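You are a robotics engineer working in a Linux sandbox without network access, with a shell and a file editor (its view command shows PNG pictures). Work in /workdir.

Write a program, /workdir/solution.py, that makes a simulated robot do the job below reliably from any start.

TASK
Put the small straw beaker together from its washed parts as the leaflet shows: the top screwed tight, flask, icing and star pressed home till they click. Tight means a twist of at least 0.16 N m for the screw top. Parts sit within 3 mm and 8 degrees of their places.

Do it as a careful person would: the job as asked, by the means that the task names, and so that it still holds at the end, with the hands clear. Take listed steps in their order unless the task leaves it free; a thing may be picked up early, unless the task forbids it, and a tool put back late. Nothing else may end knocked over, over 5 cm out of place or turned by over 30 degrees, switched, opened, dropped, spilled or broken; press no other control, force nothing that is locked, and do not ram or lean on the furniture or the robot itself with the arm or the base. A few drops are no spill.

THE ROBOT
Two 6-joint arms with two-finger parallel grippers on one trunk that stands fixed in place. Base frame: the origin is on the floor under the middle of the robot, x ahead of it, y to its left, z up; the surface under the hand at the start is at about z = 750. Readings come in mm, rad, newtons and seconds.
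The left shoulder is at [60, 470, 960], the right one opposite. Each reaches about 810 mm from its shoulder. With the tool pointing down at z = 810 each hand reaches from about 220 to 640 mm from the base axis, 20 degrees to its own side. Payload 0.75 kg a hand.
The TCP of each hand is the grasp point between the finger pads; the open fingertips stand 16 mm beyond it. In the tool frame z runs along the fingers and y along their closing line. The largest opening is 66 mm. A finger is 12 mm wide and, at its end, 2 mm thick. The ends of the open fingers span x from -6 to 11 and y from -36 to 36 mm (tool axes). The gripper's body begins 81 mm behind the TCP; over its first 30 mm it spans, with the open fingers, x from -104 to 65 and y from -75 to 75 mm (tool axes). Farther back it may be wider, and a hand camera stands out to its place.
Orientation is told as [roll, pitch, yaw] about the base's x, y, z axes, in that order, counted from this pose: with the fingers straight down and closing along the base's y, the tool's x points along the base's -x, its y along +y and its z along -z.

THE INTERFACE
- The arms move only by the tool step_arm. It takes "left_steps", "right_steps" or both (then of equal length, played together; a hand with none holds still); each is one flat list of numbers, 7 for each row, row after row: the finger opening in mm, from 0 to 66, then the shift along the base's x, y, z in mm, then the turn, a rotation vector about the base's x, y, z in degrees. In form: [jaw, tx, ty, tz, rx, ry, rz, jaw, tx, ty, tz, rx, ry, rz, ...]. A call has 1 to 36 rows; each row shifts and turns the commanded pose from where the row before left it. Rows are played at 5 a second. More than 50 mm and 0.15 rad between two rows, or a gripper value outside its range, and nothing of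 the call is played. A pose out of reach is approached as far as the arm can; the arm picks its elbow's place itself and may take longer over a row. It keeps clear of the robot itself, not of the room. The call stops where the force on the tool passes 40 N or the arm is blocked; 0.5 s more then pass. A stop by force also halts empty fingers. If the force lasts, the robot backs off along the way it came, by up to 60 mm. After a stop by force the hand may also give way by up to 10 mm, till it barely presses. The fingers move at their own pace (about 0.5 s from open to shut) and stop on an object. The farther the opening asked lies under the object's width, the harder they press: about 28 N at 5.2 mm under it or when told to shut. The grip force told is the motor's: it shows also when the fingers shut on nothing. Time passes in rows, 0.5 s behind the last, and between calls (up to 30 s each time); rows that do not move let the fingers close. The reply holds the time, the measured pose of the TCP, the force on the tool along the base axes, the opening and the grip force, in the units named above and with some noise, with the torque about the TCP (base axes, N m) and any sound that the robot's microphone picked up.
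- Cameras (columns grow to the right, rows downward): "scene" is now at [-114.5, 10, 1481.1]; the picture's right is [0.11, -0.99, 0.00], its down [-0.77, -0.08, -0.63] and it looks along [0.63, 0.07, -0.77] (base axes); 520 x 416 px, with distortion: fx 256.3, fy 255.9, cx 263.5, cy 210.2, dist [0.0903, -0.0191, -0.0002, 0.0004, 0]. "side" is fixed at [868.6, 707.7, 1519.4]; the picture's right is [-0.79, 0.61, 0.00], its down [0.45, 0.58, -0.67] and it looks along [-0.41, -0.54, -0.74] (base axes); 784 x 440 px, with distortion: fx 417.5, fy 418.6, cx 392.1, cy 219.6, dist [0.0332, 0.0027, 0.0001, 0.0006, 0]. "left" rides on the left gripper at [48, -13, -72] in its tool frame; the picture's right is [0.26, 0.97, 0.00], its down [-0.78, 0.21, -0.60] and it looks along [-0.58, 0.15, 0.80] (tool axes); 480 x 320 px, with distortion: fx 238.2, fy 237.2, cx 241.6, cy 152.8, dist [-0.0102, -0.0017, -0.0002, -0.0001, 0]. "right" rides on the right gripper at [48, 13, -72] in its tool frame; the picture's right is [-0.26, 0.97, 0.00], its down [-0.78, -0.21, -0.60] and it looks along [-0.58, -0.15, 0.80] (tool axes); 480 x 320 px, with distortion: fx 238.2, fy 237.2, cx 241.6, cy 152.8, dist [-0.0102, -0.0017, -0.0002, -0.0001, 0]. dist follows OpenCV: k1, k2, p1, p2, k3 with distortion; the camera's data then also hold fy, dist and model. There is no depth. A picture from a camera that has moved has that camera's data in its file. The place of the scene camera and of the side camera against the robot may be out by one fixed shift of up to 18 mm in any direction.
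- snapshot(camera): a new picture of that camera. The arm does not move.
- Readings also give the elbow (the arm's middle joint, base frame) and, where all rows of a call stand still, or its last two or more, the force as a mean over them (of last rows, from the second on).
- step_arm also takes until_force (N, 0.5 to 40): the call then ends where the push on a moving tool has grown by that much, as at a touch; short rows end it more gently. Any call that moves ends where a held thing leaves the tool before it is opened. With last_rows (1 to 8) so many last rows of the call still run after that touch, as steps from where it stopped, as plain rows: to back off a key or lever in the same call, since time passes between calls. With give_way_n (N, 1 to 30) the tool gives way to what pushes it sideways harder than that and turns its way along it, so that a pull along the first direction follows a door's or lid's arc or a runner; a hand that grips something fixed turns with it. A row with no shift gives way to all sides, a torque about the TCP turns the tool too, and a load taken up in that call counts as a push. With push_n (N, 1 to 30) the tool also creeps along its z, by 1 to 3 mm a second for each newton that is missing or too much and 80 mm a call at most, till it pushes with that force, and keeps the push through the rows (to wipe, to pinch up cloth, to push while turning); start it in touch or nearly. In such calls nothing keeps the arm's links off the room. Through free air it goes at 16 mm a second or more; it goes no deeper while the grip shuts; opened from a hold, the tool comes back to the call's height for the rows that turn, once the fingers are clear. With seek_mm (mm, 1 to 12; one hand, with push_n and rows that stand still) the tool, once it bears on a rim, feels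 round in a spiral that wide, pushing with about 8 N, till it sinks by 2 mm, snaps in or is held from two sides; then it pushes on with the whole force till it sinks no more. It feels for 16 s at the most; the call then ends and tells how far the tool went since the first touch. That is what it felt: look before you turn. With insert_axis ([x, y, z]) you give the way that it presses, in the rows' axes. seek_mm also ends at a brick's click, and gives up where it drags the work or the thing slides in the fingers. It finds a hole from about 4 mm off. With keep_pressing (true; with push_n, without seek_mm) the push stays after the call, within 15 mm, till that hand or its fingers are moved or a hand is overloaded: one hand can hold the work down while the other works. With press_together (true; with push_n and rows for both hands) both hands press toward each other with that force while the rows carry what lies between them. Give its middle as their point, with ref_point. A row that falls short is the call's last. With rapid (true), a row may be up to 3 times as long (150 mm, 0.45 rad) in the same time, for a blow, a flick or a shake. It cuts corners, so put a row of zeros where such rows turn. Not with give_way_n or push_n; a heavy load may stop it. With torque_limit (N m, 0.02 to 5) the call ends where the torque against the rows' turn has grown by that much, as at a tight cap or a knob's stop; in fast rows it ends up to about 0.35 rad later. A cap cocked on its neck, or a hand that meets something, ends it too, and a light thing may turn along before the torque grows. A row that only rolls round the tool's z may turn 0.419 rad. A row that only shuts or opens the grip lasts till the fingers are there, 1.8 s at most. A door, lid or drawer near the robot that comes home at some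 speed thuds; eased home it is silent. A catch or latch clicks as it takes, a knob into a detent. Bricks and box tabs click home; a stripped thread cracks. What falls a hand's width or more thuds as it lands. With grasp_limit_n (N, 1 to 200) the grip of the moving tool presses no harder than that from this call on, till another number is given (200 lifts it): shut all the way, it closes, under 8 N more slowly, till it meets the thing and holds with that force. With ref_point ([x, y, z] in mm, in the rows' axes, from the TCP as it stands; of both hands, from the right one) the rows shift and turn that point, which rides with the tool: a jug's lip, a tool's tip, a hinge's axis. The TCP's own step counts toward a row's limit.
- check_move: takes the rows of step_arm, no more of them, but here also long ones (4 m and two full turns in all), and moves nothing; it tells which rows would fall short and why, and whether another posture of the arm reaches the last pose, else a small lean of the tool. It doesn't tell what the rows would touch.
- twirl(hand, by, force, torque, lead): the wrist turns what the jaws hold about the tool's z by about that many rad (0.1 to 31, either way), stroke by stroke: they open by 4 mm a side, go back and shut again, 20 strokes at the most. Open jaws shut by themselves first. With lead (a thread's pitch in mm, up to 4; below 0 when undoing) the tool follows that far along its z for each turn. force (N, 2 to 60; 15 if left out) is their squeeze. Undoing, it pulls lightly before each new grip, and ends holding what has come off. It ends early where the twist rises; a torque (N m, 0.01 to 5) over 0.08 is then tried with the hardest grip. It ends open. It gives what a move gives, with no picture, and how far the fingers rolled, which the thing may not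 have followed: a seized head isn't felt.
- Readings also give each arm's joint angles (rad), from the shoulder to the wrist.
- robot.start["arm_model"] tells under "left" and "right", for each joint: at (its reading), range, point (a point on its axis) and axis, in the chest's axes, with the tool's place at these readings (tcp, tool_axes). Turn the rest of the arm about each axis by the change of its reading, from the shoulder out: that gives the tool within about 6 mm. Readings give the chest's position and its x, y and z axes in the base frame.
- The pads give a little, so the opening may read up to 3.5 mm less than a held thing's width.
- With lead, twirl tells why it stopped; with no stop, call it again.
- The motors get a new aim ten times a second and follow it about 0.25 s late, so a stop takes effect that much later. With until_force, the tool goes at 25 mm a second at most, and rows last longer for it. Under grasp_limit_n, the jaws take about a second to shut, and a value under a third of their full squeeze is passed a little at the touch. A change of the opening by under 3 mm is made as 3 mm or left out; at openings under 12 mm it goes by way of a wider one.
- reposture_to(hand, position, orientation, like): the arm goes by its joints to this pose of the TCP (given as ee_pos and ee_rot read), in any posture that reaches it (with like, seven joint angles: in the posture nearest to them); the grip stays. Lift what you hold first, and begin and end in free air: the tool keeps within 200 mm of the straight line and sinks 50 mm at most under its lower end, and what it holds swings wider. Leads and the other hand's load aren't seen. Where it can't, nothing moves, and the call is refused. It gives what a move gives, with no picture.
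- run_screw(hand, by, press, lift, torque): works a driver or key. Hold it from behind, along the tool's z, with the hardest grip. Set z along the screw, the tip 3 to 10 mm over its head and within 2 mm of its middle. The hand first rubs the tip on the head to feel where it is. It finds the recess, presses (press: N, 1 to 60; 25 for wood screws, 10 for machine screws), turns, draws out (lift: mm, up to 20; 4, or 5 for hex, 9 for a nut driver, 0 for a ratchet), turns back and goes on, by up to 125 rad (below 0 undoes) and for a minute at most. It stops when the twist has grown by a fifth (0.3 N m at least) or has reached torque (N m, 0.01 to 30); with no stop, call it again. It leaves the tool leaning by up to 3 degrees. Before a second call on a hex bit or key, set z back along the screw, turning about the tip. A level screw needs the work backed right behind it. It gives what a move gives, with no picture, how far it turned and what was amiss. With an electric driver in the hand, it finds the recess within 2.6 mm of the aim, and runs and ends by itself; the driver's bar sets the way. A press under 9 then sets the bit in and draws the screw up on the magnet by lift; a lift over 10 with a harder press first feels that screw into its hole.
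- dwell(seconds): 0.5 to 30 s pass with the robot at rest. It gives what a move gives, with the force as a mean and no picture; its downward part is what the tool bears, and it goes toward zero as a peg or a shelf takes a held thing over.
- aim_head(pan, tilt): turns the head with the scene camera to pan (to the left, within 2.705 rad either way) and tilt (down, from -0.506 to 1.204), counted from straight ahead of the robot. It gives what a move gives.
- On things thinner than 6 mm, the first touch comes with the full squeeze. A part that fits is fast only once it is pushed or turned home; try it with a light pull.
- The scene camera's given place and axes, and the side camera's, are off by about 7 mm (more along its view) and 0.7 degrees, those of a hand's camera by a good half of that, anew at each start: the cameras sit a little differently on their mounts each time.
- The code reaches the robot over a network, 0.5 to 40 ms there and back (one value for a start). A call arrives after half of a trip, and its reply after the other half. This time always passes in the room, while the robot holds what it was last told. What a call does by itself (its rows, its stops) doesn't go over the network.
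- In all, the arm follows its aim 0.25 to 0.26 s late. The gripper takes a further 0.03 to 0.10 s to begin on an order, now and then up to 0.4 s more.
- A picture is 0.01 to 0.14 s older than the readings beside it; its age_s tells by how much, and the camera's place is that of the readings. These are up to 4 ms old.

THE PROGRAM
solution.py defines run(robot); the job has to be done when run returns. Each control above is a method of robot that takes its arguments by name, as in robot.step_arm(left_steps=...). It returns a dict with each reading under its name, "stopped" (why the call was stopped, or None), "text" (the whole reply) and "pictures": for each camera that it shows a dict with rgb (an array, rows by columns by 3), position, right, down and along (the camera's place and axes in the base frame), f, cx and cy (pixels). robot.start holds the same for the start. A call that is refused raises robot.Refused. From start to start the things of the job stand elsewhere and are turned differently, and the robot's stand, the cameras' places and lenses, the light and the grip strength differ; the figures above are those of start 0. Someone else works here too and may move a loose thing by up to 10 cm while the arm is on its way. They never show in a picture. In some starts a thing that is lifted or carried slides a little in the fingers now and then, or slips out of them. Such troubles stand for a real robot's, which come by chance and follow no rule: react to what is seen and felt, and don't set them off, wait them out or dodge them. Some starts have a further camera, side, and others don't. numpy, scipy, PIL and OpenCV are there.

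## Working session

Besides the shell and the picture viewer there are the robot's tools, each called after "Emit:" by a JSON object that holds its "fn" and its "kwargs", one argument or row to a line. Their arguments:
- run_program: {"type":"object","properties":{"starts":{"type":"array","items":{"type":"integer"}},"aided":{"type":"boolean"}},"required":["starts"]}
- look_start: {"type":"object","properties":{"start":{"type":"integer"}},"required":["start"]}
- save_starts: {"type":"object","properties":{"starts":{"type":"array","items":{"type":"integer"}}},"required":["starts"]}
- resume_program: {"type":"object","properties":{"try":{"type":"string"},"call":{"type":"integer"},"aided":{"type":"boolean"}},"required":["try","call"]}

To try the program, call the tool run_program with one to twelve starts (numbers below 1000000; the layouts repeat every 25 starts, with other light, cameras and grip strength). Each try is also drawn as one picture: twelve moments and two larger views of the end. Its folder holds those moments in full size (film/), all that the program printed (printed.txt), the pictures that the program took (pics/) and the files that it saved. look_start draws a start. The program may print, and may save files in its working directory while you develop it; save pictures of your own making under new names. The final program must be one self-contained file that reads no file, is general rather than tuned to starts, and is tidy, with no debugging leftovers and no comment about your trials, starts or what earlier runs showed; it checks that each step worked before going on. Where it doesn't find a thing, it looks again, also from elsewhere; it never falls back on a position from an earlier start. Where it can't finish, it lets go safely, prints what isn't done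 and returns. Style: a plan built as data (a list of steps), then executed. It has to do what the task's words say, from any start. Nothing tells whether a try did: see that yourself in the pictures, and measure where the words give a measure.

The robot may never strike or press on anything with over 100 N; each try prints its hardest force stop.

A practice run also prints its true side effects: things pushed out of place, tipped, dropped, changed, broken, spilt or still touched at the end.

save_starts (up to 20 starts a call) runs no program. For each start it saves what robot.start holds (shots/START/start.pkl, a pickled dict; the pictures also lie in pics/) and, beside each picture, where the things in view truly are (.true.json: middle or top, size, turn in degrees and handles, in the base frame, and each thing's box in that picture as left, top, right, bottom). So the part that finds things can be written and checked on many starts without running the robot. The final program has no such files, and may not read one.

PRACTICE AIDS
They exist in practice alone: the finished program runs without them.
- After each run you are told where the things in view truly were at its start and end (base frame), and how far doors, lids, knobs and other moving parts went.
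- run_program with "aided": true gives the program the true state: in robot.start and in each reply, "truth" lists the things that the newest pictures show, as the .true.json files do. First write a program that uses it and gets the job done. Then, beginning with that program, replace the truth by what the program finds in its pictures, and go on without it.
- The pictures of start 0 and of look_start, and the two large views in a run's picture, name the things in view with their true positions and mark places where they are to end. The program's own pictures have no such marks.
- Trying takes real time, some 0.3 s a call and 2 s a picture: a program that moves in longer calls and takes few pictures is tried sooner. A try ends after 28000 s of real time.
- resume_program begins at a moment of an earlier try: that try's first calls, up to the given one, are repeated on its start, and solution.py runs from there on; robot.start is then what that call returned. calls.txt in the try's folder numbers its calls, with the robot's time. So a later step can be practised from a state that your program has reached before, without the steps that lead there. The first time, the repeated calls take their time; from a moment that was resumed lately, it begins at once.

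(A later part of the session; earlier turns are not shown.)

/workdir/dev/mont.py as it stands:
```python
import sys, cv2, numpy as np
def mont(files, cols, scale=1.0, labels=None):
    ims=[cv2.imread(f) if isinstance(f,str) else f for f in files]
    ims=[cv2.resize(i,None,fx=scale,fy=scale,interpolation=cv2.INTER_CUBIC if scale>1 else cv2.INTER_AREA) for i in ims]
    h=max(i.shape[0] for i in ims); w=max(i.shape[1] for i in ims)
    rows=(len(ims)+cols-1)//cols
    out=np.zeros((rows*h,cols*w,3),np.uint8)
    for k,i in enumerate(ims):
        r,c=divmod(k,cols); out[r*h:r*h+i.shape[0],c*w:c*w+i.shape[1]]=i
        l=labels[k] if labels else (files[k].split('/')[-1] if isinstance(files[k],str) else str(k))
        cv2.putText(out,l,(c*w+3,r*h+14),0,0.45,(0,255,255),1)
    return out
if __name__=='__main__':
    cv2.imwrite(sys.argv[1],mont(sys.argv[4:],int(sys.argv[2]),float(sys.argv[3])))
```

Emit:
{"fn": "run_program", "kwargs": {
  "starts": [460,461,462,463,465,466,467,456,457,458,459,474],
  "aided": false
}}

```text
start 460: the program ran to its end; ended at 1402 s after 1234 calls; force stops 0; side effects: none; picture: runs/070_start460/film.png
truly, at the start (base frame, mm): striped boot middle [438.0, 216.0, 767.0], turned 163.0 degrees; grip band middle [387.0, 412.0, 766.0], turned 65.0 degrees; handle collar middle [690.0, -218.0, 782.0], turned 113.0 degrees; fruit sieve middle [562.0, 151.0, 801.0], turned -145.0 degrees; seal ring middle [510.0, -95.0, 774.0], turned -90.0 degrees; straw middle [595.0, -285.0, 828.0], turned -90.0 degrees; carrying loop middle [510.0, -189.0, 774.0], turned -90.0 degrees; small flask middle [540.0, 18.0, 776.0], turned 15.0 degrees; screw top middle [337.0, 120.0, 770.0], turned -162.0 degrees; icing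 dome middle [569.0, 407.0, 759.0], turned -169.0 degrees; small star cap middle [370.0, -76.0, 757.0], turned 97.0 degrees; drying board middle [550.0, -190.0, 791.0], turned -90.0 degrees
truly, at the end (base frame, mm): striped boot middle [298.0, 14.0, 767.0], turned 141.0 degrees; grip band middle [298.0, 14.0, 801.0], turned 63.0 degrees; handle collar middle [299.0, 14.0, 837.0], turned 0.0 degrees; fruit sieve middle [299.0, 14.0, 845.0], turned -165.0 degrees; seal ring middle [299.0, 14.0, 894.0], turned -104.0 degrees; straw middle [299.0, 14.0, 876.0], turned -47.0 degrees; carrying loop middle [275.0, 14.0, 903.0], turned 179.0 degrees; small flask middle [298.0, 14.0, 822.0], turned -74.0 degrees; screw top middle [298.0, 14.0, 893.0], turned 162.0 degrees; icing dome middle [298.0, 14.0, 915.0], turned 148.0 degrees; small star cap middle [298.0, 14.0, 953.0], turned -180.0 degrees
The beaker is put together.

start 461: the program ran to its end; ended at 1168 s after 1098 calls; force stops 0; side effects: none; picture: runs/070_start461/film.png
truly, at the start (base frame, mm): striped boot middle [430.0, 114.0, 767.0], turned 22.0 degrees; grip band middle [283.0, 301.0, 766.0], turned -19.0 degrees; handle collar middle [336.0, -18.0, 782.0], turned 36.0 degrees; fruit sieve middle [693.0, 484.0, 801.0], turned -149.0 degrees; seal ring middle [441.0, -13.0, 774.0], turned -104.0 degrees; straw middle [478.0, -217.0, 828.0], turned -104.0 degrees; carrying loop middle [419.0, -104.0, 774.0], turned -104.0 degrees; small flask middle [592.0, 257.0, 776.0], turned 24.0 degrees; screw top middle [527.0, 442.0, 770.0], turned -139.0 degrees; icing dome middle [397.0, 327.0, 759.0], turned -132.0 degrees; small star cap middle [701.0, -221.0, 757.0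], turned -30.0 degrees; drying board middle [457.0, -114.0, 791.0], turned -104.0 degrees; leaflet middle [779.0, 202.0, 883.0], turned -88.0 degrees
truly, at the end (base frame, mm): striped boot middle [299.0, 79.0, 767.0], turned -17.0 degrees; grip band middle [299.0, 78.0, 801.0], turned 14.0 degrees; handle collar middle [299.0, 78.0, 837.0], turned 1.0 degrees; fruit sieve middle [299.0, 79.0, 845.0], turned 149.0 degrees; seal ring middle [299.0, 78.0, 894.0], turned -96.0 degrees; straw middle [299.0, 79.0, 876.0], turned -113.0 degrees; carrying loop middle [275.0, 79.0, 903.0], turned -179.0 degrees; small flask middle [299.0, 79.0, 822.0], turned 59.0 degrees; screw top middle [299.0, 79.0, 893.0], turned 173.0 degrees; icing dome middle [299.0, 79.0, 915.0], turned -176.0 degrees; small star cap middle [299.0, 79.0, 953.0], turned 180.0 degrees
The beaker is put together.

start 462: the program ran to its end; ended at 1394 s after 1296 calls; force stops 0; side effects: none; picture: runs/070_start462/film.png
truly, at the start (base frame, mm): striped boot middle [444.0, 330.0, 767.0], turned 147.0 degrees; grip band middle [372.0, 208.0, 766.0], turned -107.0 degrees; handle collar middle [578.0, -312.0, 782.0], turned 148.0 degrees; fruit sieve middle [406.0, 464.0, 801.0], turned 13.0 degrees; seal ring middle [349.0, -169.0, 774.0], turned -72.0 degrees; straw middle [490.0, -323.0, 828.0], turned -72.0 degrees; carrying loop middle [379.0, -258.0, 774.0], turned -72.0 degrees; small flask middle [521.0, 190.0, 776.0], turned -101.0 degrees; screw top middle [375.0, 23.0, 770.0], turned 158.0 degrees; icing dome middle [569.0, 390.0, 759.0], turned -164.0 degrees; small star cap middle [440.0, -365.0, 765.0], turned -76.0 degrees; drying board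 middle [417.0, -247.0, 791.0], turned -72.0 degrees; leaflet middle [702.0, 121.0, 883.0], turned -88.0 degrees
truly, at the end (base frame, mm): striped boot middle [296.0, -66.0, 767.0], turned 161.0 degrees; grip band middle [297.0, -67.0, 801.0], turned -60.0 degrees; handle collar middle [296.0, -67.0, 837.0], turned 174.0 degrees; fruit sieve middle [297.0, -67.0, 845.0], turned 1.0 degrees; seal ring middle [297.0, -67.0, 894.0], turned -61.0 degrees; straw middle [296.0, -67.0, 876.0], turned -43.0 degrees; carrying loop middle [273.0, -65.0, 903.0], turned 175.0 degrees; small flask middle [296.0, -66.0, 822.0], turned 47.0 degrees; screw top middle [296.0, -66.0, 893.0], turned 144.0 degrees; icing dome middle [296.0, -66.0, 915.0], turned -179.0 degrees; small star cap middle [296.0, -66.0, 953.0], turned 178.0 degrees; drying board middle [413.0, -247.0, 791.0], turned -70.0 degrees
The beaker is put together.

start 463: the program ran to its end; ended at 1396 s after 1281 calls; force stops 0; side effects: none; picture: runs/070_start463/film.png
truly, at the start (base frame, mm): striped boot middle [529.0, 227.0, 767.0], turned 64.0 degrees; grip band middle [494.0, 407.0, 766.0], turned 165.0 degrees; handle collar middle [377.0, 62.0, 782.0], turned 49.0 degrees; fruit sieve middle [424.0, 210.0, 801.0], turned 76.0 degrees; seal ring middle [443.0, -84.0, 774.0], turned -93.0 degrees; straw middle [518.0, -278.0, 828.0], turned -93.0 degrees; carrying loop middle [438.0, -178.0, 774.0], turned -93.0 degrees; small flask middle [530.0, 51.0, 776.0], turned 3.0 degrees; screw top middle [307.0, 247.0, 770.0], turned -99.0 degrees; icing dome middle [670.0, 489.0, 759.0], turned -174.0 degrees; small star cap middle [680.0, -208.0, 757.0], turned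 92.0 degrees; drying board middle [478.0, -181.0, 791.0], turned -93.0 degrees; leaflet middle [740.0, 220.0, 883.0], turned -91.0 degrees
truly, at the end (base frame, mm): striped boot middle [303.0, -70.0, 767.0], turned 49.0 degrees; grip band middle [302.0, -69.0, 801.0], turned 173.0 degrees; handle collar middle [302.0, -70.0, 837.0], turned -4.0 degrees; fruit sieve middle [303.0, -70.0, 845.0], turned 10.0 degrees; seal ring middle [303.0, -70.0, 894.0], turned -84.0 degrees; straw middle [303.0, -69.0, 875.0], turned -57.0 degrees; carrying loop middle [280.0, -66.0, 902.0], turned 170.0 degrees; small flask middle [303.0, -70.0, 822.0], turned 75.0 degrees; screw top middle [303.0, -70.0, 892.0], turned 80.0 degrees; icing dome middle [303.0, -70.0, 914.0], turned 117.0 degrees; small star cap middle [303.0, -70.0, 953.0], turned -5.0 degrees; drying board middle [476.0, -180.0, 791.0], turned -92.0 degrees
The beaker is put together.

start 465: the program ran to its end; ended at 1393 s after 1283 calls; force stops 0; side effects: none; picture: runs/070_start465/film.png
truly, at the start (base frame, mm): striped boot middle [480.0, 352.0, 767.0], turned 108.0 degrees; grip band middle [441.0, 524.0, 766.0], turned -12.0 degrees; handle collar middle [388.0, -121.0, 782.0], turned -66.0 degrees; fruit sieve middle [360.0, 113.0, 801.0], turned 123.0 degrees; seal ring middle [520.0, -30.0, 774.0], turned -91.0 degrees; straw middle [601.0, -222.0, 828.0], turned -91.0 degrees; carrying loop middle [518.0, -124.0, 774.0], turned -91.0 degrees; small flask middle [537.0, 223.0, 776.0], turned 83.0 degrees; screw top middle [436.0, 235.0, 770.0], turned 171.0 degrees; icing dome middle [343.0, 389.0, 759.0], turned -136.0 degrees; small star cap middle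 [538.0, 81.0, 757.0], turned -13.0 degrees; drying board middle [558.0, -126.0, 791.0], turned -91.0 degrees; leaflet middle [752.0, 273.0, 883.0], turned -75.0 degrees
truly, at the end (base frame, mm): striped boot middle [295.0, -2.0, 767.0], turned 116.0 degrees; grip band middle [294.0, -2.0, 801.0], turned -31.0 degrees; handle collar middle [294.0, -2.0, 837.0], turned -1.0 degrees; fruit sieve middle [294.0, -3.0, 845.0], turned 90.0 degrees; seal ring middle [294.0, -2.0, 894.0], turned -102.0 degrees; straw middle [295.0, -2.0, 875.0], turned -57.0 degrees; carrying loop middle [271.0, -2.0, 903.0], turned 180.0 degrees; small flask middle [295.0, -2.0, 822.0], turned 52.0 degrees; screw top middle [295.0, -2.0, 893.0], turned 106.0 degrees; icing dome middle [295.0, -2.0, 915.0], turned 165.0 degrees; small star cap middle [295.0, -2.0, 953.0], turned -1.0 degrees
The beaker is put together.

start 466: the program ran to its end; ended at 1514 s after 1358 calls; force stops 0; side effects: none; picture: runs/070_start466/film.png
truly, at the start (base frame, mm): striped boot middle [571.0, 98.0, 767.0], turned 156.0 degrees; grip band middle [396.0, 218.0, 766.0], turned 124.0 degrees; handle collar middle [365.0, 32.0, 782.0], turned 13.0 degrees; fruit sieve middle [508.0, 468.0, 801.0], turned -92.0 degrees; seal ring middle [424.0, -37.0, 774.0], turned -86.0 degrees; straw middle [521.0, -221.0, 828.0], turned -86.0 degrees; carrying loop middle [430.0, -131.0, 774.0], turned -86.0 degrees; small flask middle [538.0, 259.0, 776.0], turned -20.0 degrees; screw top middle [473.0, 371.0, 770.0], turned -11.0 degrees; icing dome middle [364.0, 382.0, 759.0], turned 135.0 degrees; small star cap middle [509.0, -331.0, 757.0], turned 45.0 degrees; drying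 board middle [470.0, -129.0, 791.0], turned -86.0 degrees
truly, at the end (base frame, mm): striped boot middle [297.0, -65.0, 767.0], turned 104.0 degrees; grip band middle [297.0, -66.0, 801.0], turned 173.0 degrees; handle collar middle [297.0, -65.0, 837.0], turned -177.0 degrees; fruit sieve middle [297.0, -66.0, 845.0], turned -120.0 degrees; seal ring middle [297.0, -66.0, 894.0], turned -81.0 degrees; straw middle [297.0, -65.0, 875.0], turned -62.0 degrees; carrying loop middle [273.0, -67.0, 903.0], turned -175.0 degrees; small flask middle [297.0, -65.0, 822.0], turned 148.0 degrees; screw top middle [297.0, -65.0, 893.0], turned -22.0 degrees; icing dome middle [297.0, -65.0, 915.0], turned 176.0 degrees; small star cap middle [297.0, -65.0, 953.0], turned -177.0 degrees
boot: the boot is not seen on the beaker
The beaker is put together.

start 467: the program ran to its end; ended at 1307 s after 1189 calls; force stops 0; side effects: none; picture: runs/070_start467/film.png
truly, at the start (base frame, mm): striped boot middle [552.0, 202.0, 767.0], turned 77.0 degrees; grip band middle [439.0, 276.0, 766.0], turned -71.0 degrees; handle collar middle [333.0, -71.0, 782.0], turned -105.0 degrees; fruit sieve middle [538.0, 404.0, 801.0], turned -115.0 degrees; seal ring middle [450.0, -30.0, 774.0], turned -95.0 degrees; straw middle [517.0, -227.0, 828.0], turned -95.0 degrees; carrying loop middle [441.0, -123.0, 774.0], turned -95.0 degrees; small flask middle [373.0, 98.0, 776.0], turned 16.0 degrees; screw top middle [543.0, 99.0, 770.0], turned 70.0 degrees; icing dome middle [600.0, 539.0, 759.0], turned -25.0 degrees; small star cap middle [679.0, -253.0, 757.0], turned 171.0 degrees; drying board middle [481.0, -128.0, 791.0], turned -95.0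 degrees
truly, at the end (base frame, mm): striped boot middle [300.0, 11.0, 767.0], turned 43.0 degrees; grip band middle [300.0, 10.0, 801.0], turned -62.0 degrees; handle collar middle [301.0, 11.0, 837.0], turned -169.0 degrees; fruit sieve middle [301.0, 11.0, 845.0], turned -165.0 degrees; seal ring middle [301.0, 11.0, 894.0], turned -123.0 degrees; straw middle [300.0, 11.0, 876.0], turned -63.0 degrees; carrying loop middle [277.0, 7.0, 903.0], turned -170.0 degrees; small flask middle [300.0, 11.0, 822.0], turned 48.0 degrees; screw top middle [300.0, 11.0, 893.0], turned 53.0 degrees; icing dome middle [300.0, 11.0, 915.0], turned -107.0 degrees; small star cap middle [300.0, 11.0, 953.0], turned -168.0 degrees
star: the right arm was stopped: stopped in row 4 (right hand): the held thing left the tool; the commanded pose is now the measured one
The beaker is put together.

start 456: the program ran to its end; ended at 1308 s after 1214 calls; force stops 0; side effects: none; picture: runs/070_start456/film.png
truly, at the start (base frame, mm): striped boot middle [339.0, 48.0, 767.0], turned -44.0 degrees; grip band middle [530.0, 342.0, 766.0], turned 63.0 degrees; handle collar middle [433.0, -223.0, 782.0], turned -92.0 degrees; fruit sieve middle [682.0, 515.0, 801.0], turned 5.0 degrees; seal ring middle [510.0, -45.0, 774.0], turned -90.0 degrees; straw middle [595.0, -235.0, 828.0], turned -90.0 degrees; carrying loop middle [510.0, -139.0, 774.0], turned -90.0 degrees; small flask middle [554.0, 69.0, 776.0], turned 163.0 degrees; screw top middle [459.0, 239.0, 770.0], turned -102.0 degrees; icing dome middle [438.0, 446.0, 759.0], turned -104.0 degrees; small star cap middle [686.0, -168.0, 757.0], turned 22.0 degrees; drying board middle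 [550.0, -140.0, 791.0], turned -90.0 degrees
truly, at the end (base frame, mm): striped boot middle [286.0, -3.0, 767.0], turned -27.0 degrees; grip band middle [286.0, -3.0, 801.0], turned 20.0 degrees; handle collar middle [286.0, -3.0, 837.0], turned 179.0 degrees; fruit sieve middle [286.0, -4.0, 845.0], turned -59.0 degrees; seal ring middle [286.0, -4.0, 894.0], turned -103.0 degrees; straw middle [286.0, -3.0, 876.0], turned -45.0 degrees; carrying loop middle [262.0, -2.0, 903.0], turned 177.0 degrees; small flask middle [286.0, -3.0, 822.0], turned 59.0 degrees; screw top middle [286.0, -3.0, 893.0], turned -134.0 degrees; icing dome middle [286.0, -3.0, 915.0], turned 173.0 degrees; small star cap middle [286.0, -3.0, 953.0], turned -179.0 degrees
The beaker is put together.

start 457: the program ran to its end; ended at 1301 s after 1175 calls; force stops 0; side effects: none; picture: runs/070_start457/film.png
truly, at the start (base frame, mm): striped boot middle [628.0, 429.0, 767.0], turned 60.0 degrees; grip band middle [509.0, 353.0, 766.0], turned 103.0 degrees; handle collar middle [613.0, -332.0, 782.0], turned -164.0 degrees; fruit sieve middle [563.0, 592.0, 801.0], turned 83.0 degrees; seal ring middle [477.0, -12.0, 774.0], turned -96.0 degrees; straw middle [542.0, -210.0, 828.0], turned -96.0 degrees; carrying loop middle [467.0, -106.0, 774.0], turned -96.0 degrees; small flask middle [576.0, 200.0, 776.0], turned -98.0 degrees; screw top middle [479.0, 167.0, 770.0], turned -29.0 degrees; icing dome middle [282.0, 216.0, 759.0], turned -171.0 degrees; small star cap middle [513.0, -109.0, 765.0], turned 79.0 degrees; drying board middle [507.0, -111.0, 791.0], turned -96.0 degrees
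truly, at the end (base frame, mm): striped boot middle [286.0, 19.0, 767.0], turned 5.0 degrees; grip band middle [286.0, 20.0, 801.0], turned 76.0 degrees; handle collar middle [286.0, 20.0, 837.0], turned 177.0 degrees; fruit sieve middle [287.0, 20.0, 845.0], turned -6.0 degrees; seal ring middle [286.0, 20.0, 894.0], turned -86.0 degrees; straw middle [287.0, 19.0, 876.0], turned -75.0 degrees; carrying loop middle [262.0, 22.0, 903.0], turned 176.0 degrees; small flask middle [286.0, 19.0, 822.0], turned 50.0 degrees; screw top middle [286.0, 19.0, 893.0], turned -55.0 degrees; icing dome middle [286.0, 19.0, 915.0], turned 76.0 degrees; small star cap middle [286.0, 19.0, 953.0], turned 177.0 degrees
The beaker is put together.

start 458: the program ran to its end; ended at 1215 s after 1156 calls; force stops 0; side effects: none; picture: runs/070_start458/film.png
truly, at the start (base frame, mm): striped boot middle [512.0, 182.0, 767.0], turned 13.0 degrees; grip band middle [400.0, 305.0, 766.0], turned -180.0 degrees; handle collar middle [456.0, -213.0, 782.0], turned 0.0 degrees; fruit sieve middle [504.0, 298.0, 801.0], turned 12.0 degrees; seal ring middle [461.0, 61.0, 774.0], turned -89.0 degrees; straw middle [549.0, -127.0, 828.0], turned -89.0 degrees; carrying loop middle [463.0, -33.0, 774.0], turned -89.0 degrees; small flask middle [346.0, 584.0, 776.0], turned -43.0 degrees; screw top middle [508.0, 464.0, 770.0], turned -27.0 degrees; icing dome middle [555.0, 630.0, 759.0], turned 73.0 degrees; small star cap middle [348.0, 9.0, 757.0], turned 13.0 degrees; drying board middle [503.0, -33.0, 791.0], turned -89.0 degrees
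truly, at the end (base frame, mm): striped boot middle [298.0, -80.0, 767.0], turned 6.0 degrees; grip band middle [298.0, -80.0, 801.0], turned -134.0 degrees; handle collar middle [298.0, -81.0, 837.0], turned 2.0 degrees; fruit sieve middle [298.0, -81.0, 845.0], turned -83.0 degrees; seal ring middle [298.0, -81.0, 894.0], turned -63.0 degrees; straw middle [298.0, -81.0, 876.0], turned -63.0 degrees; carrying loop middle [275.0, -81.0, 903.0], turned -179.0 degrees; small flask middle [298.0, -80.0, 822.0], turned 69.0 degrees; screw top middle [298.0, -80.0, 893.0], turned -151.0 degrees; icing dome middle [298.0, -80.0, 915.0], turned -34.0 degrees; small star cap middle [298.0, -80.0, 953.0], turned -178.0 degrees
The beaker is put together.

start 459: the program ran to its end; ended at 1480 s after 1318 calls; force stops 0; side effects: none; picture: runs/070_start459/film.png
truly, at the start (base frame, mm): striped boot middle [538.0, 272.0, 767.0], turned -27.0 degrees; grip band middle [375.0, 195.0, 766.0], turned 146.0 degrees; handle collar middle [426.0, -120.0, 782.0], turned 103.0 degrees; fruit sieve middle [406.0, 327.0, 801.0], turned -154.0 degrees; seal ring middle [520.0, -99.0, 774.0], turned -82.0 degrees; straw middle [631.0, -276.0, 828.0], turned -82.0 degrees; carrying loop middle [533.0, -193.0, 774.0], turned -82.0 degrees; small flask middle [412.0, 59.0, 776.0], turned -92.0 degrees; screw top middle [490.0, 580.0, 770.0], turned 0.0 degrees; icing dome middle [572.0, 502.0, 759.0], turned -126.0 degrees; small star cap middle [584.0, -317.0, 765.0], turned 84.0 degrees
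truly, at the end (base frame, mm): striped boot middle [304.0, 6.0, 767.0], turned -76.0 degrees; grip band middle [304.0, 6.0, 801.0], turned 161.0 degrees; handle collar middle [304.0, 6.0, 837.0], turned 12.0 degrees; fruit sieve middle [303.0, 6.0, 845.0], turned 172.0 degrees; seal ring middle [303.0, 5.0, 894.0], turned -83.0 degrees; straw middle [303.0, 6.0, 876.0], turned -44.0 degrees; carrying loop middle [281.0, 1.0, 903.0], turned -166.0 degrees; small flask middle [304.0, 6.0, 822.0], turned 104.0 degrees; screw top middle [304.0, 6.0, 893.0], turned -84.0 degrees; icing dome middle [304.0, 6.0, 915.0], turned -167.0 degrees; small star cap middle [304.0, 6.0, 953.0], turned -167.0 degrees
flask: the right arm was stopped: stopped in row 4 (right hand): the held thing left the tool; the commanded pose is now the measured one
top: the left arm was stopped: stopped in row 4 (left hand): the held thing left the tool; the commanded pose is now the measured one
star: the right arm cannot reach there
The beaker is put together.

start 474: the program ran to its end; ended at 1416 s after 1291 calls; force stops 0; side effects: none; picture: runs/070_start474/film.png
truly, at the start (base frame, mm): striped boot middle [419.0, 449.0, 767.0], turned -9.0 degrees; grip band middle [323.0, 624.0, 766.0], turned 109.0 degrees; handle collar middle [497.0, 115.0, 782.0], turned 175.0 degrees; fruit sieve middle [501.0, 578.0, 801.0], turned -45.0 degrees; seal ring middle [401.0, -10.0, 774.0], turned -120.0 degrees; straw middle [381.0, -217.0, 828.0], turned -120.0 degrees; carrying loop middle [355.0, -92.0, 774.0], turned -120.0 degrees; small flask middle [495.0, 336.0, 776.0], turned -27.0 degrees; screw top middle [475.0, 260.0, 770.0], turned -3.0 degrees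; icing dome middle [419.0, 592.0, 759.0], turned 32.0 degrees; small star cap middle [502.0, -52.0, 765.0], turned -116.0 degrees; drying board middle [389.0, -113.0, 791.0], turned -120.0 degrees; leaflet middle [719.0, 236.0, 883.0], turned -82.0 degrees
truly, at the end (base frame, mm): striped boot middle [297.0, 33.0, 767.0], turned -47.0 degrees; grip band middle [298.0, 33.0, 801.0], turned 67.0 degrees; handle collar middle [298.0, 33.0, 837.0], turned 171.0 degrees; fruit sieve middle [298.0, 33.0, 845.0], turned -113.0 degrees; seal ring middle [297.0, 33.0, 894.0], turned -113.0 degrees; straw middle [297.0, 33.0, 876.0], turned -113.0 degrees; carrying loop middle [274.0, 36.0, 903.0], turned 172.0 degrees; small flask middle [297.0, 33.0, 822.0], turned 45.0 degrees; screw top middle [297.0, 33.0, 893.0], turned -51.0 degrees; icing dome middle [297.0, 33.0, 915.0], turned -84.0 degrees; small star cap middle [297.0, 33.0, 953.0], turned 172.0 degrees; drying board middle [387.0, -114.0, 791.0], turned -120.0 degrees
The beaker is put together.
```

```bash
cd /workdir; ls runs/070_start459 runs/070_start459/film; for r in runs/070_start*; do echo "$r clicks: $(grep -ci 'click' $r/calls.txt) thud: $(grep -ci 'thud' $r/calls.txt) crack: $(grep -ci 'crack' $r/calls.txt)"; done; head -5 runs/070_start459/calls.txt | cut -c1-200
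```

```text
runs/070_start459:
calls.txt
film
film.png
pics
printed.txt
solution.py

runs/070_start459/film:
00_0s.png
01_54s.png
02_125s.png
03_185s.png
04_254s.png
05_363s.png
06_503s.png
07_691s.png
08_944s.png
09_1102s.png
10_1291s.png
11_1480s.png
runs/070_start456 clicks: 0 thud: 0 crack: 0
runs/070_start457 clicks: 0 thud: 0 crack: 0
runs/070_start458 clicks: 0 thud: 0 crack: 0
runs/070_start459 clicks: 0 thud: 0 crack: 0
runs/070_start460 clicks: 0 thud: 0 crack: 0
runs/070_start461 clicks: 0 thud: 0 crack: 0
runs/070_start462 clicks: 0 thud: 0 crack: 0
runs/070_start463 clicks: 0 thud: 0 crack: 0
runs/070_start465 clicks: 0 thud: 0 crack: 0
runs/070_start466 clicks: 0 thud: 0 crack: 0
runs/070_start467 clicks: 0 thud: 0 crack: 0
runs/070_start474 clicks: 0 thud: 0 crack: 0
1 18.4 s reposture_to
2 19.1 s reposture_to
3 22.1 s step_arm
4 22.1 s snapshot
5 24.4 s step_arm
```

View /workdir/runs/070_start459/film.png

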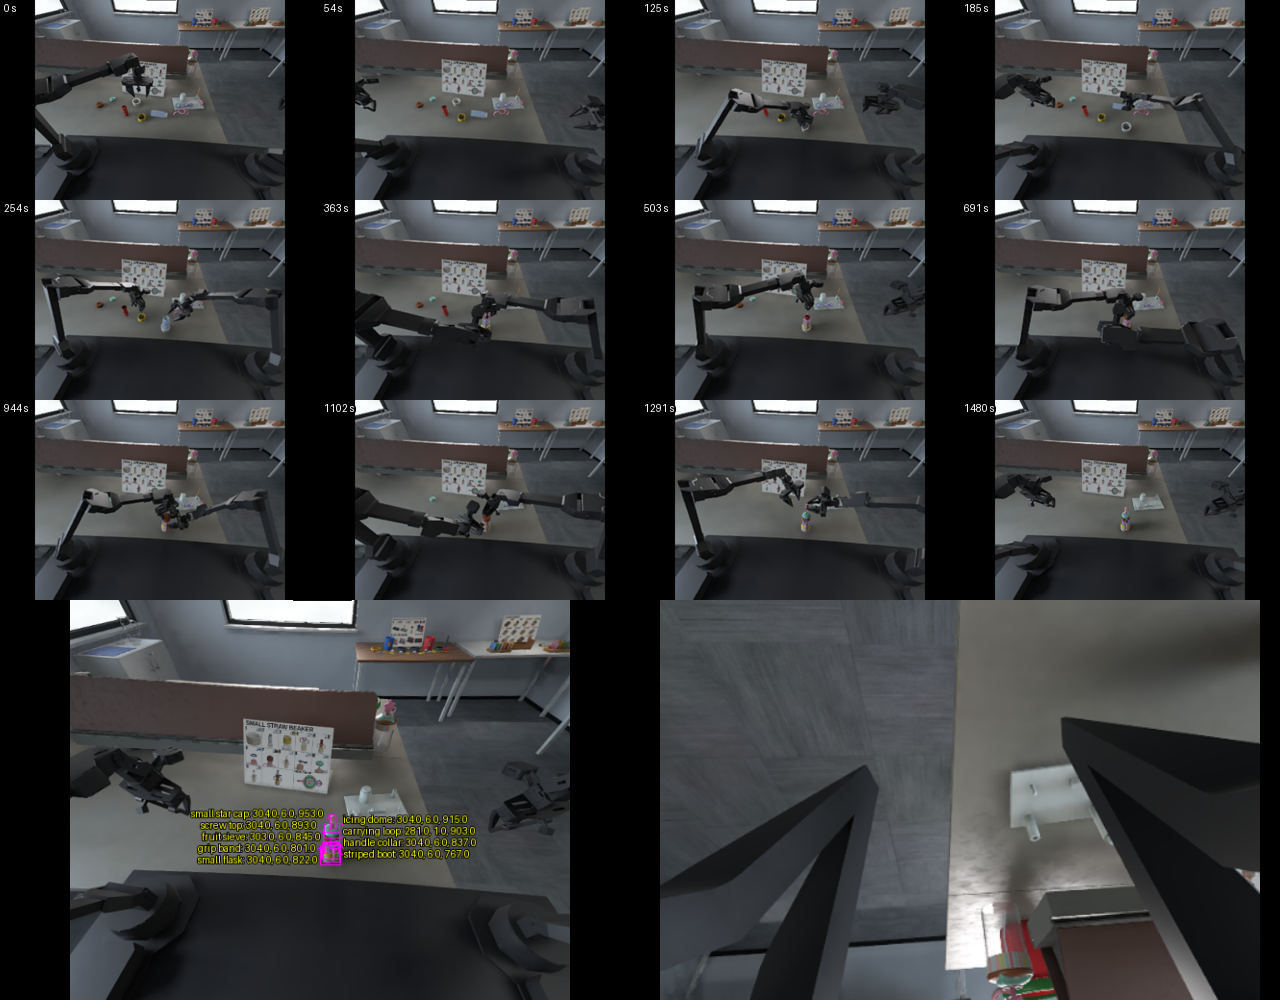

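```bash
cd /workdir; f=""; for r in runs/070_start*; do p=$(ls $r/pics/*.png | tail -1); n=$(basename $r); cp $p view/e_$n.png; f="$f view/e_$n.png"; done; python dev/mont.py view/a.png 4 1 $f; cat runs/070_start*/printed.txt | sort | uniq -c; cmp solution.py runs/070_start459/solution.py && echo same
```

```text
     12 The beaker is put together.
      1 boot: the boot is not seen on the beaker
      1 flask: the right arm was stopped: stopped in row 4 (right hand): the held thing left the tool; the commanded pose is now the measured one
      1 star: the right arm cannot reach there
      1 star: the right arm was stopped: stopped in row 4 (right hand): the held thing left the tool; the commanded pose is now the measured one
      1 top: the left arm was stopped: stopped in row 4 (left hand): the held thing left the tool; the commanded pose is now the measured one
same
```

View /workdir/view/a.png

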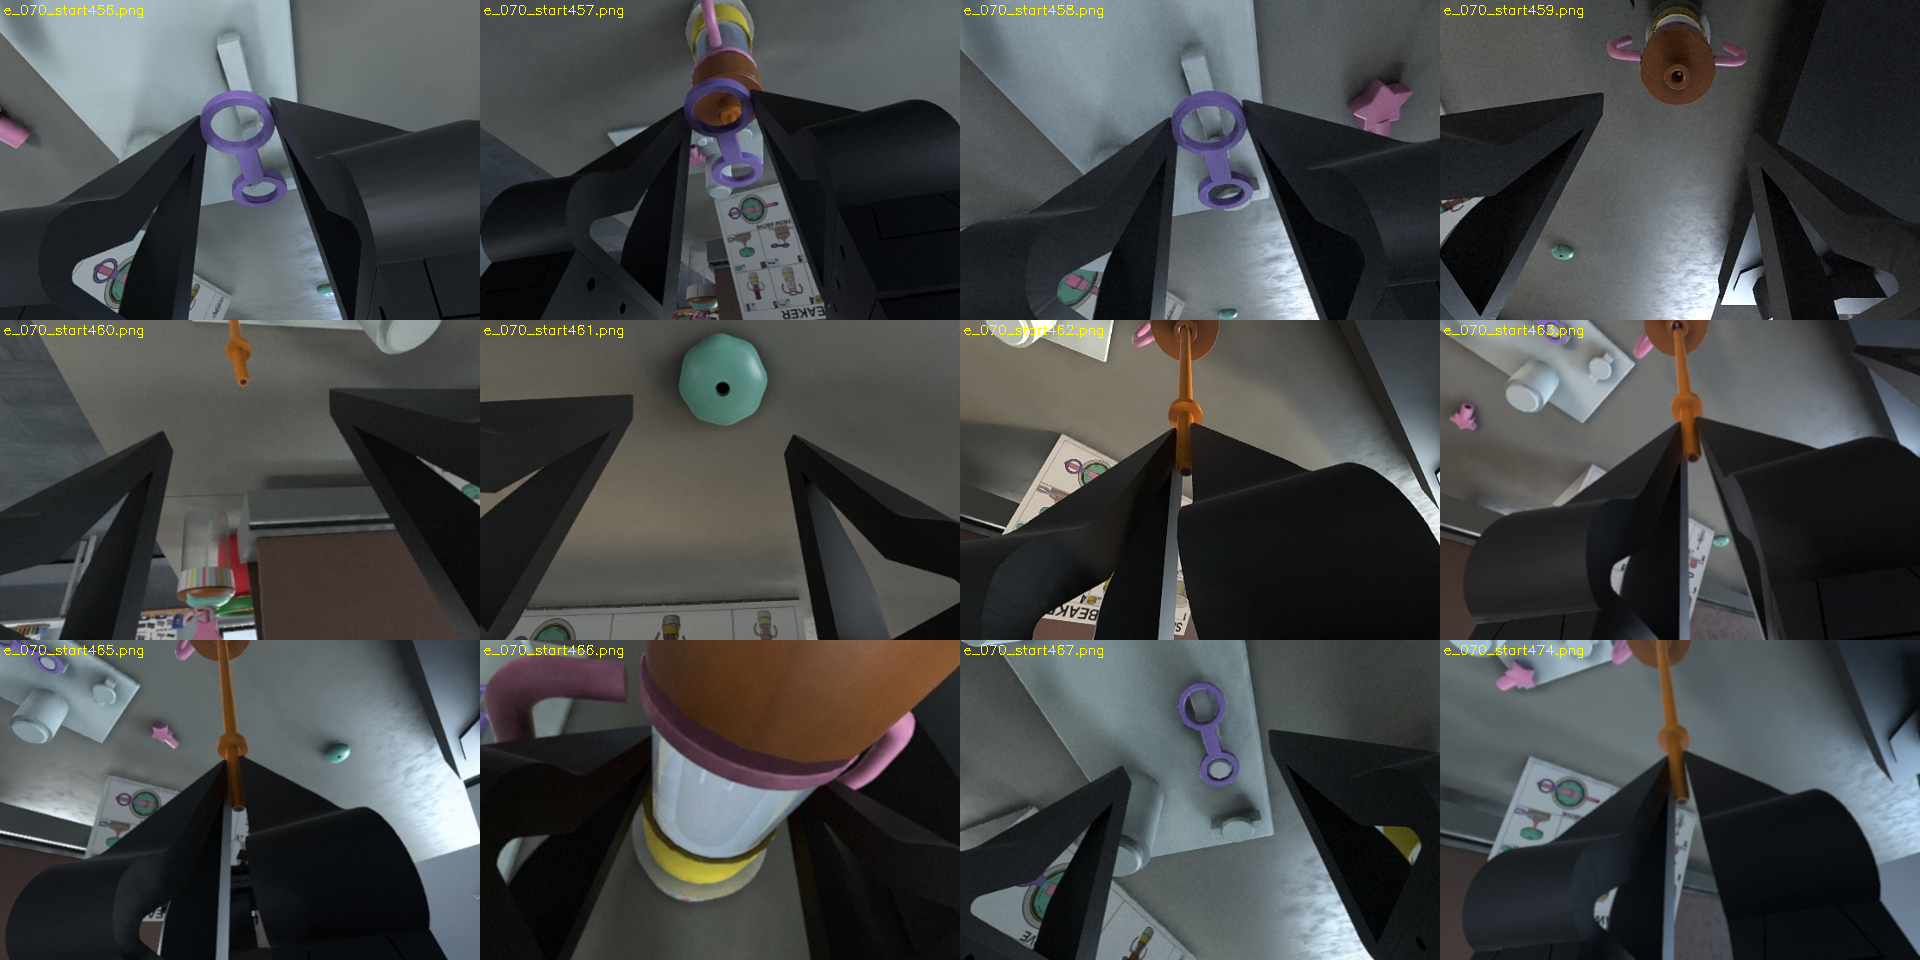

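```bash
cd /workdir; f=""; for r in runs/070_start*; do p=$(ls -v $r/pics/*.png | tail -1); echo $p; n=$(basename $r); cp $p view/e_$n.png; f="$f view/e_$n.png"; done; python dev/mont.py view/a.png 4 1 $f
```

```text
runs/070_start456/pics/1266_right.png
runs/070_start457/pics/1226_left.png
runs/070_start458/pics/1207_right.png
runs/070_start459/pics/1372_left.png
runs/070_start460/pics/1284_left.png
runs/070_start461/pics/1149_left.png
runs/070_start462/pics/1348_right.png
runs/070_start463/pics/1331_right.png
runs/070_start465/pics/1336_left.png
runs/070_start466/pics/1406_right.png
runs/070_start467/pics/1242_left.png
runs/070_start474/pics/1341_left.png
```

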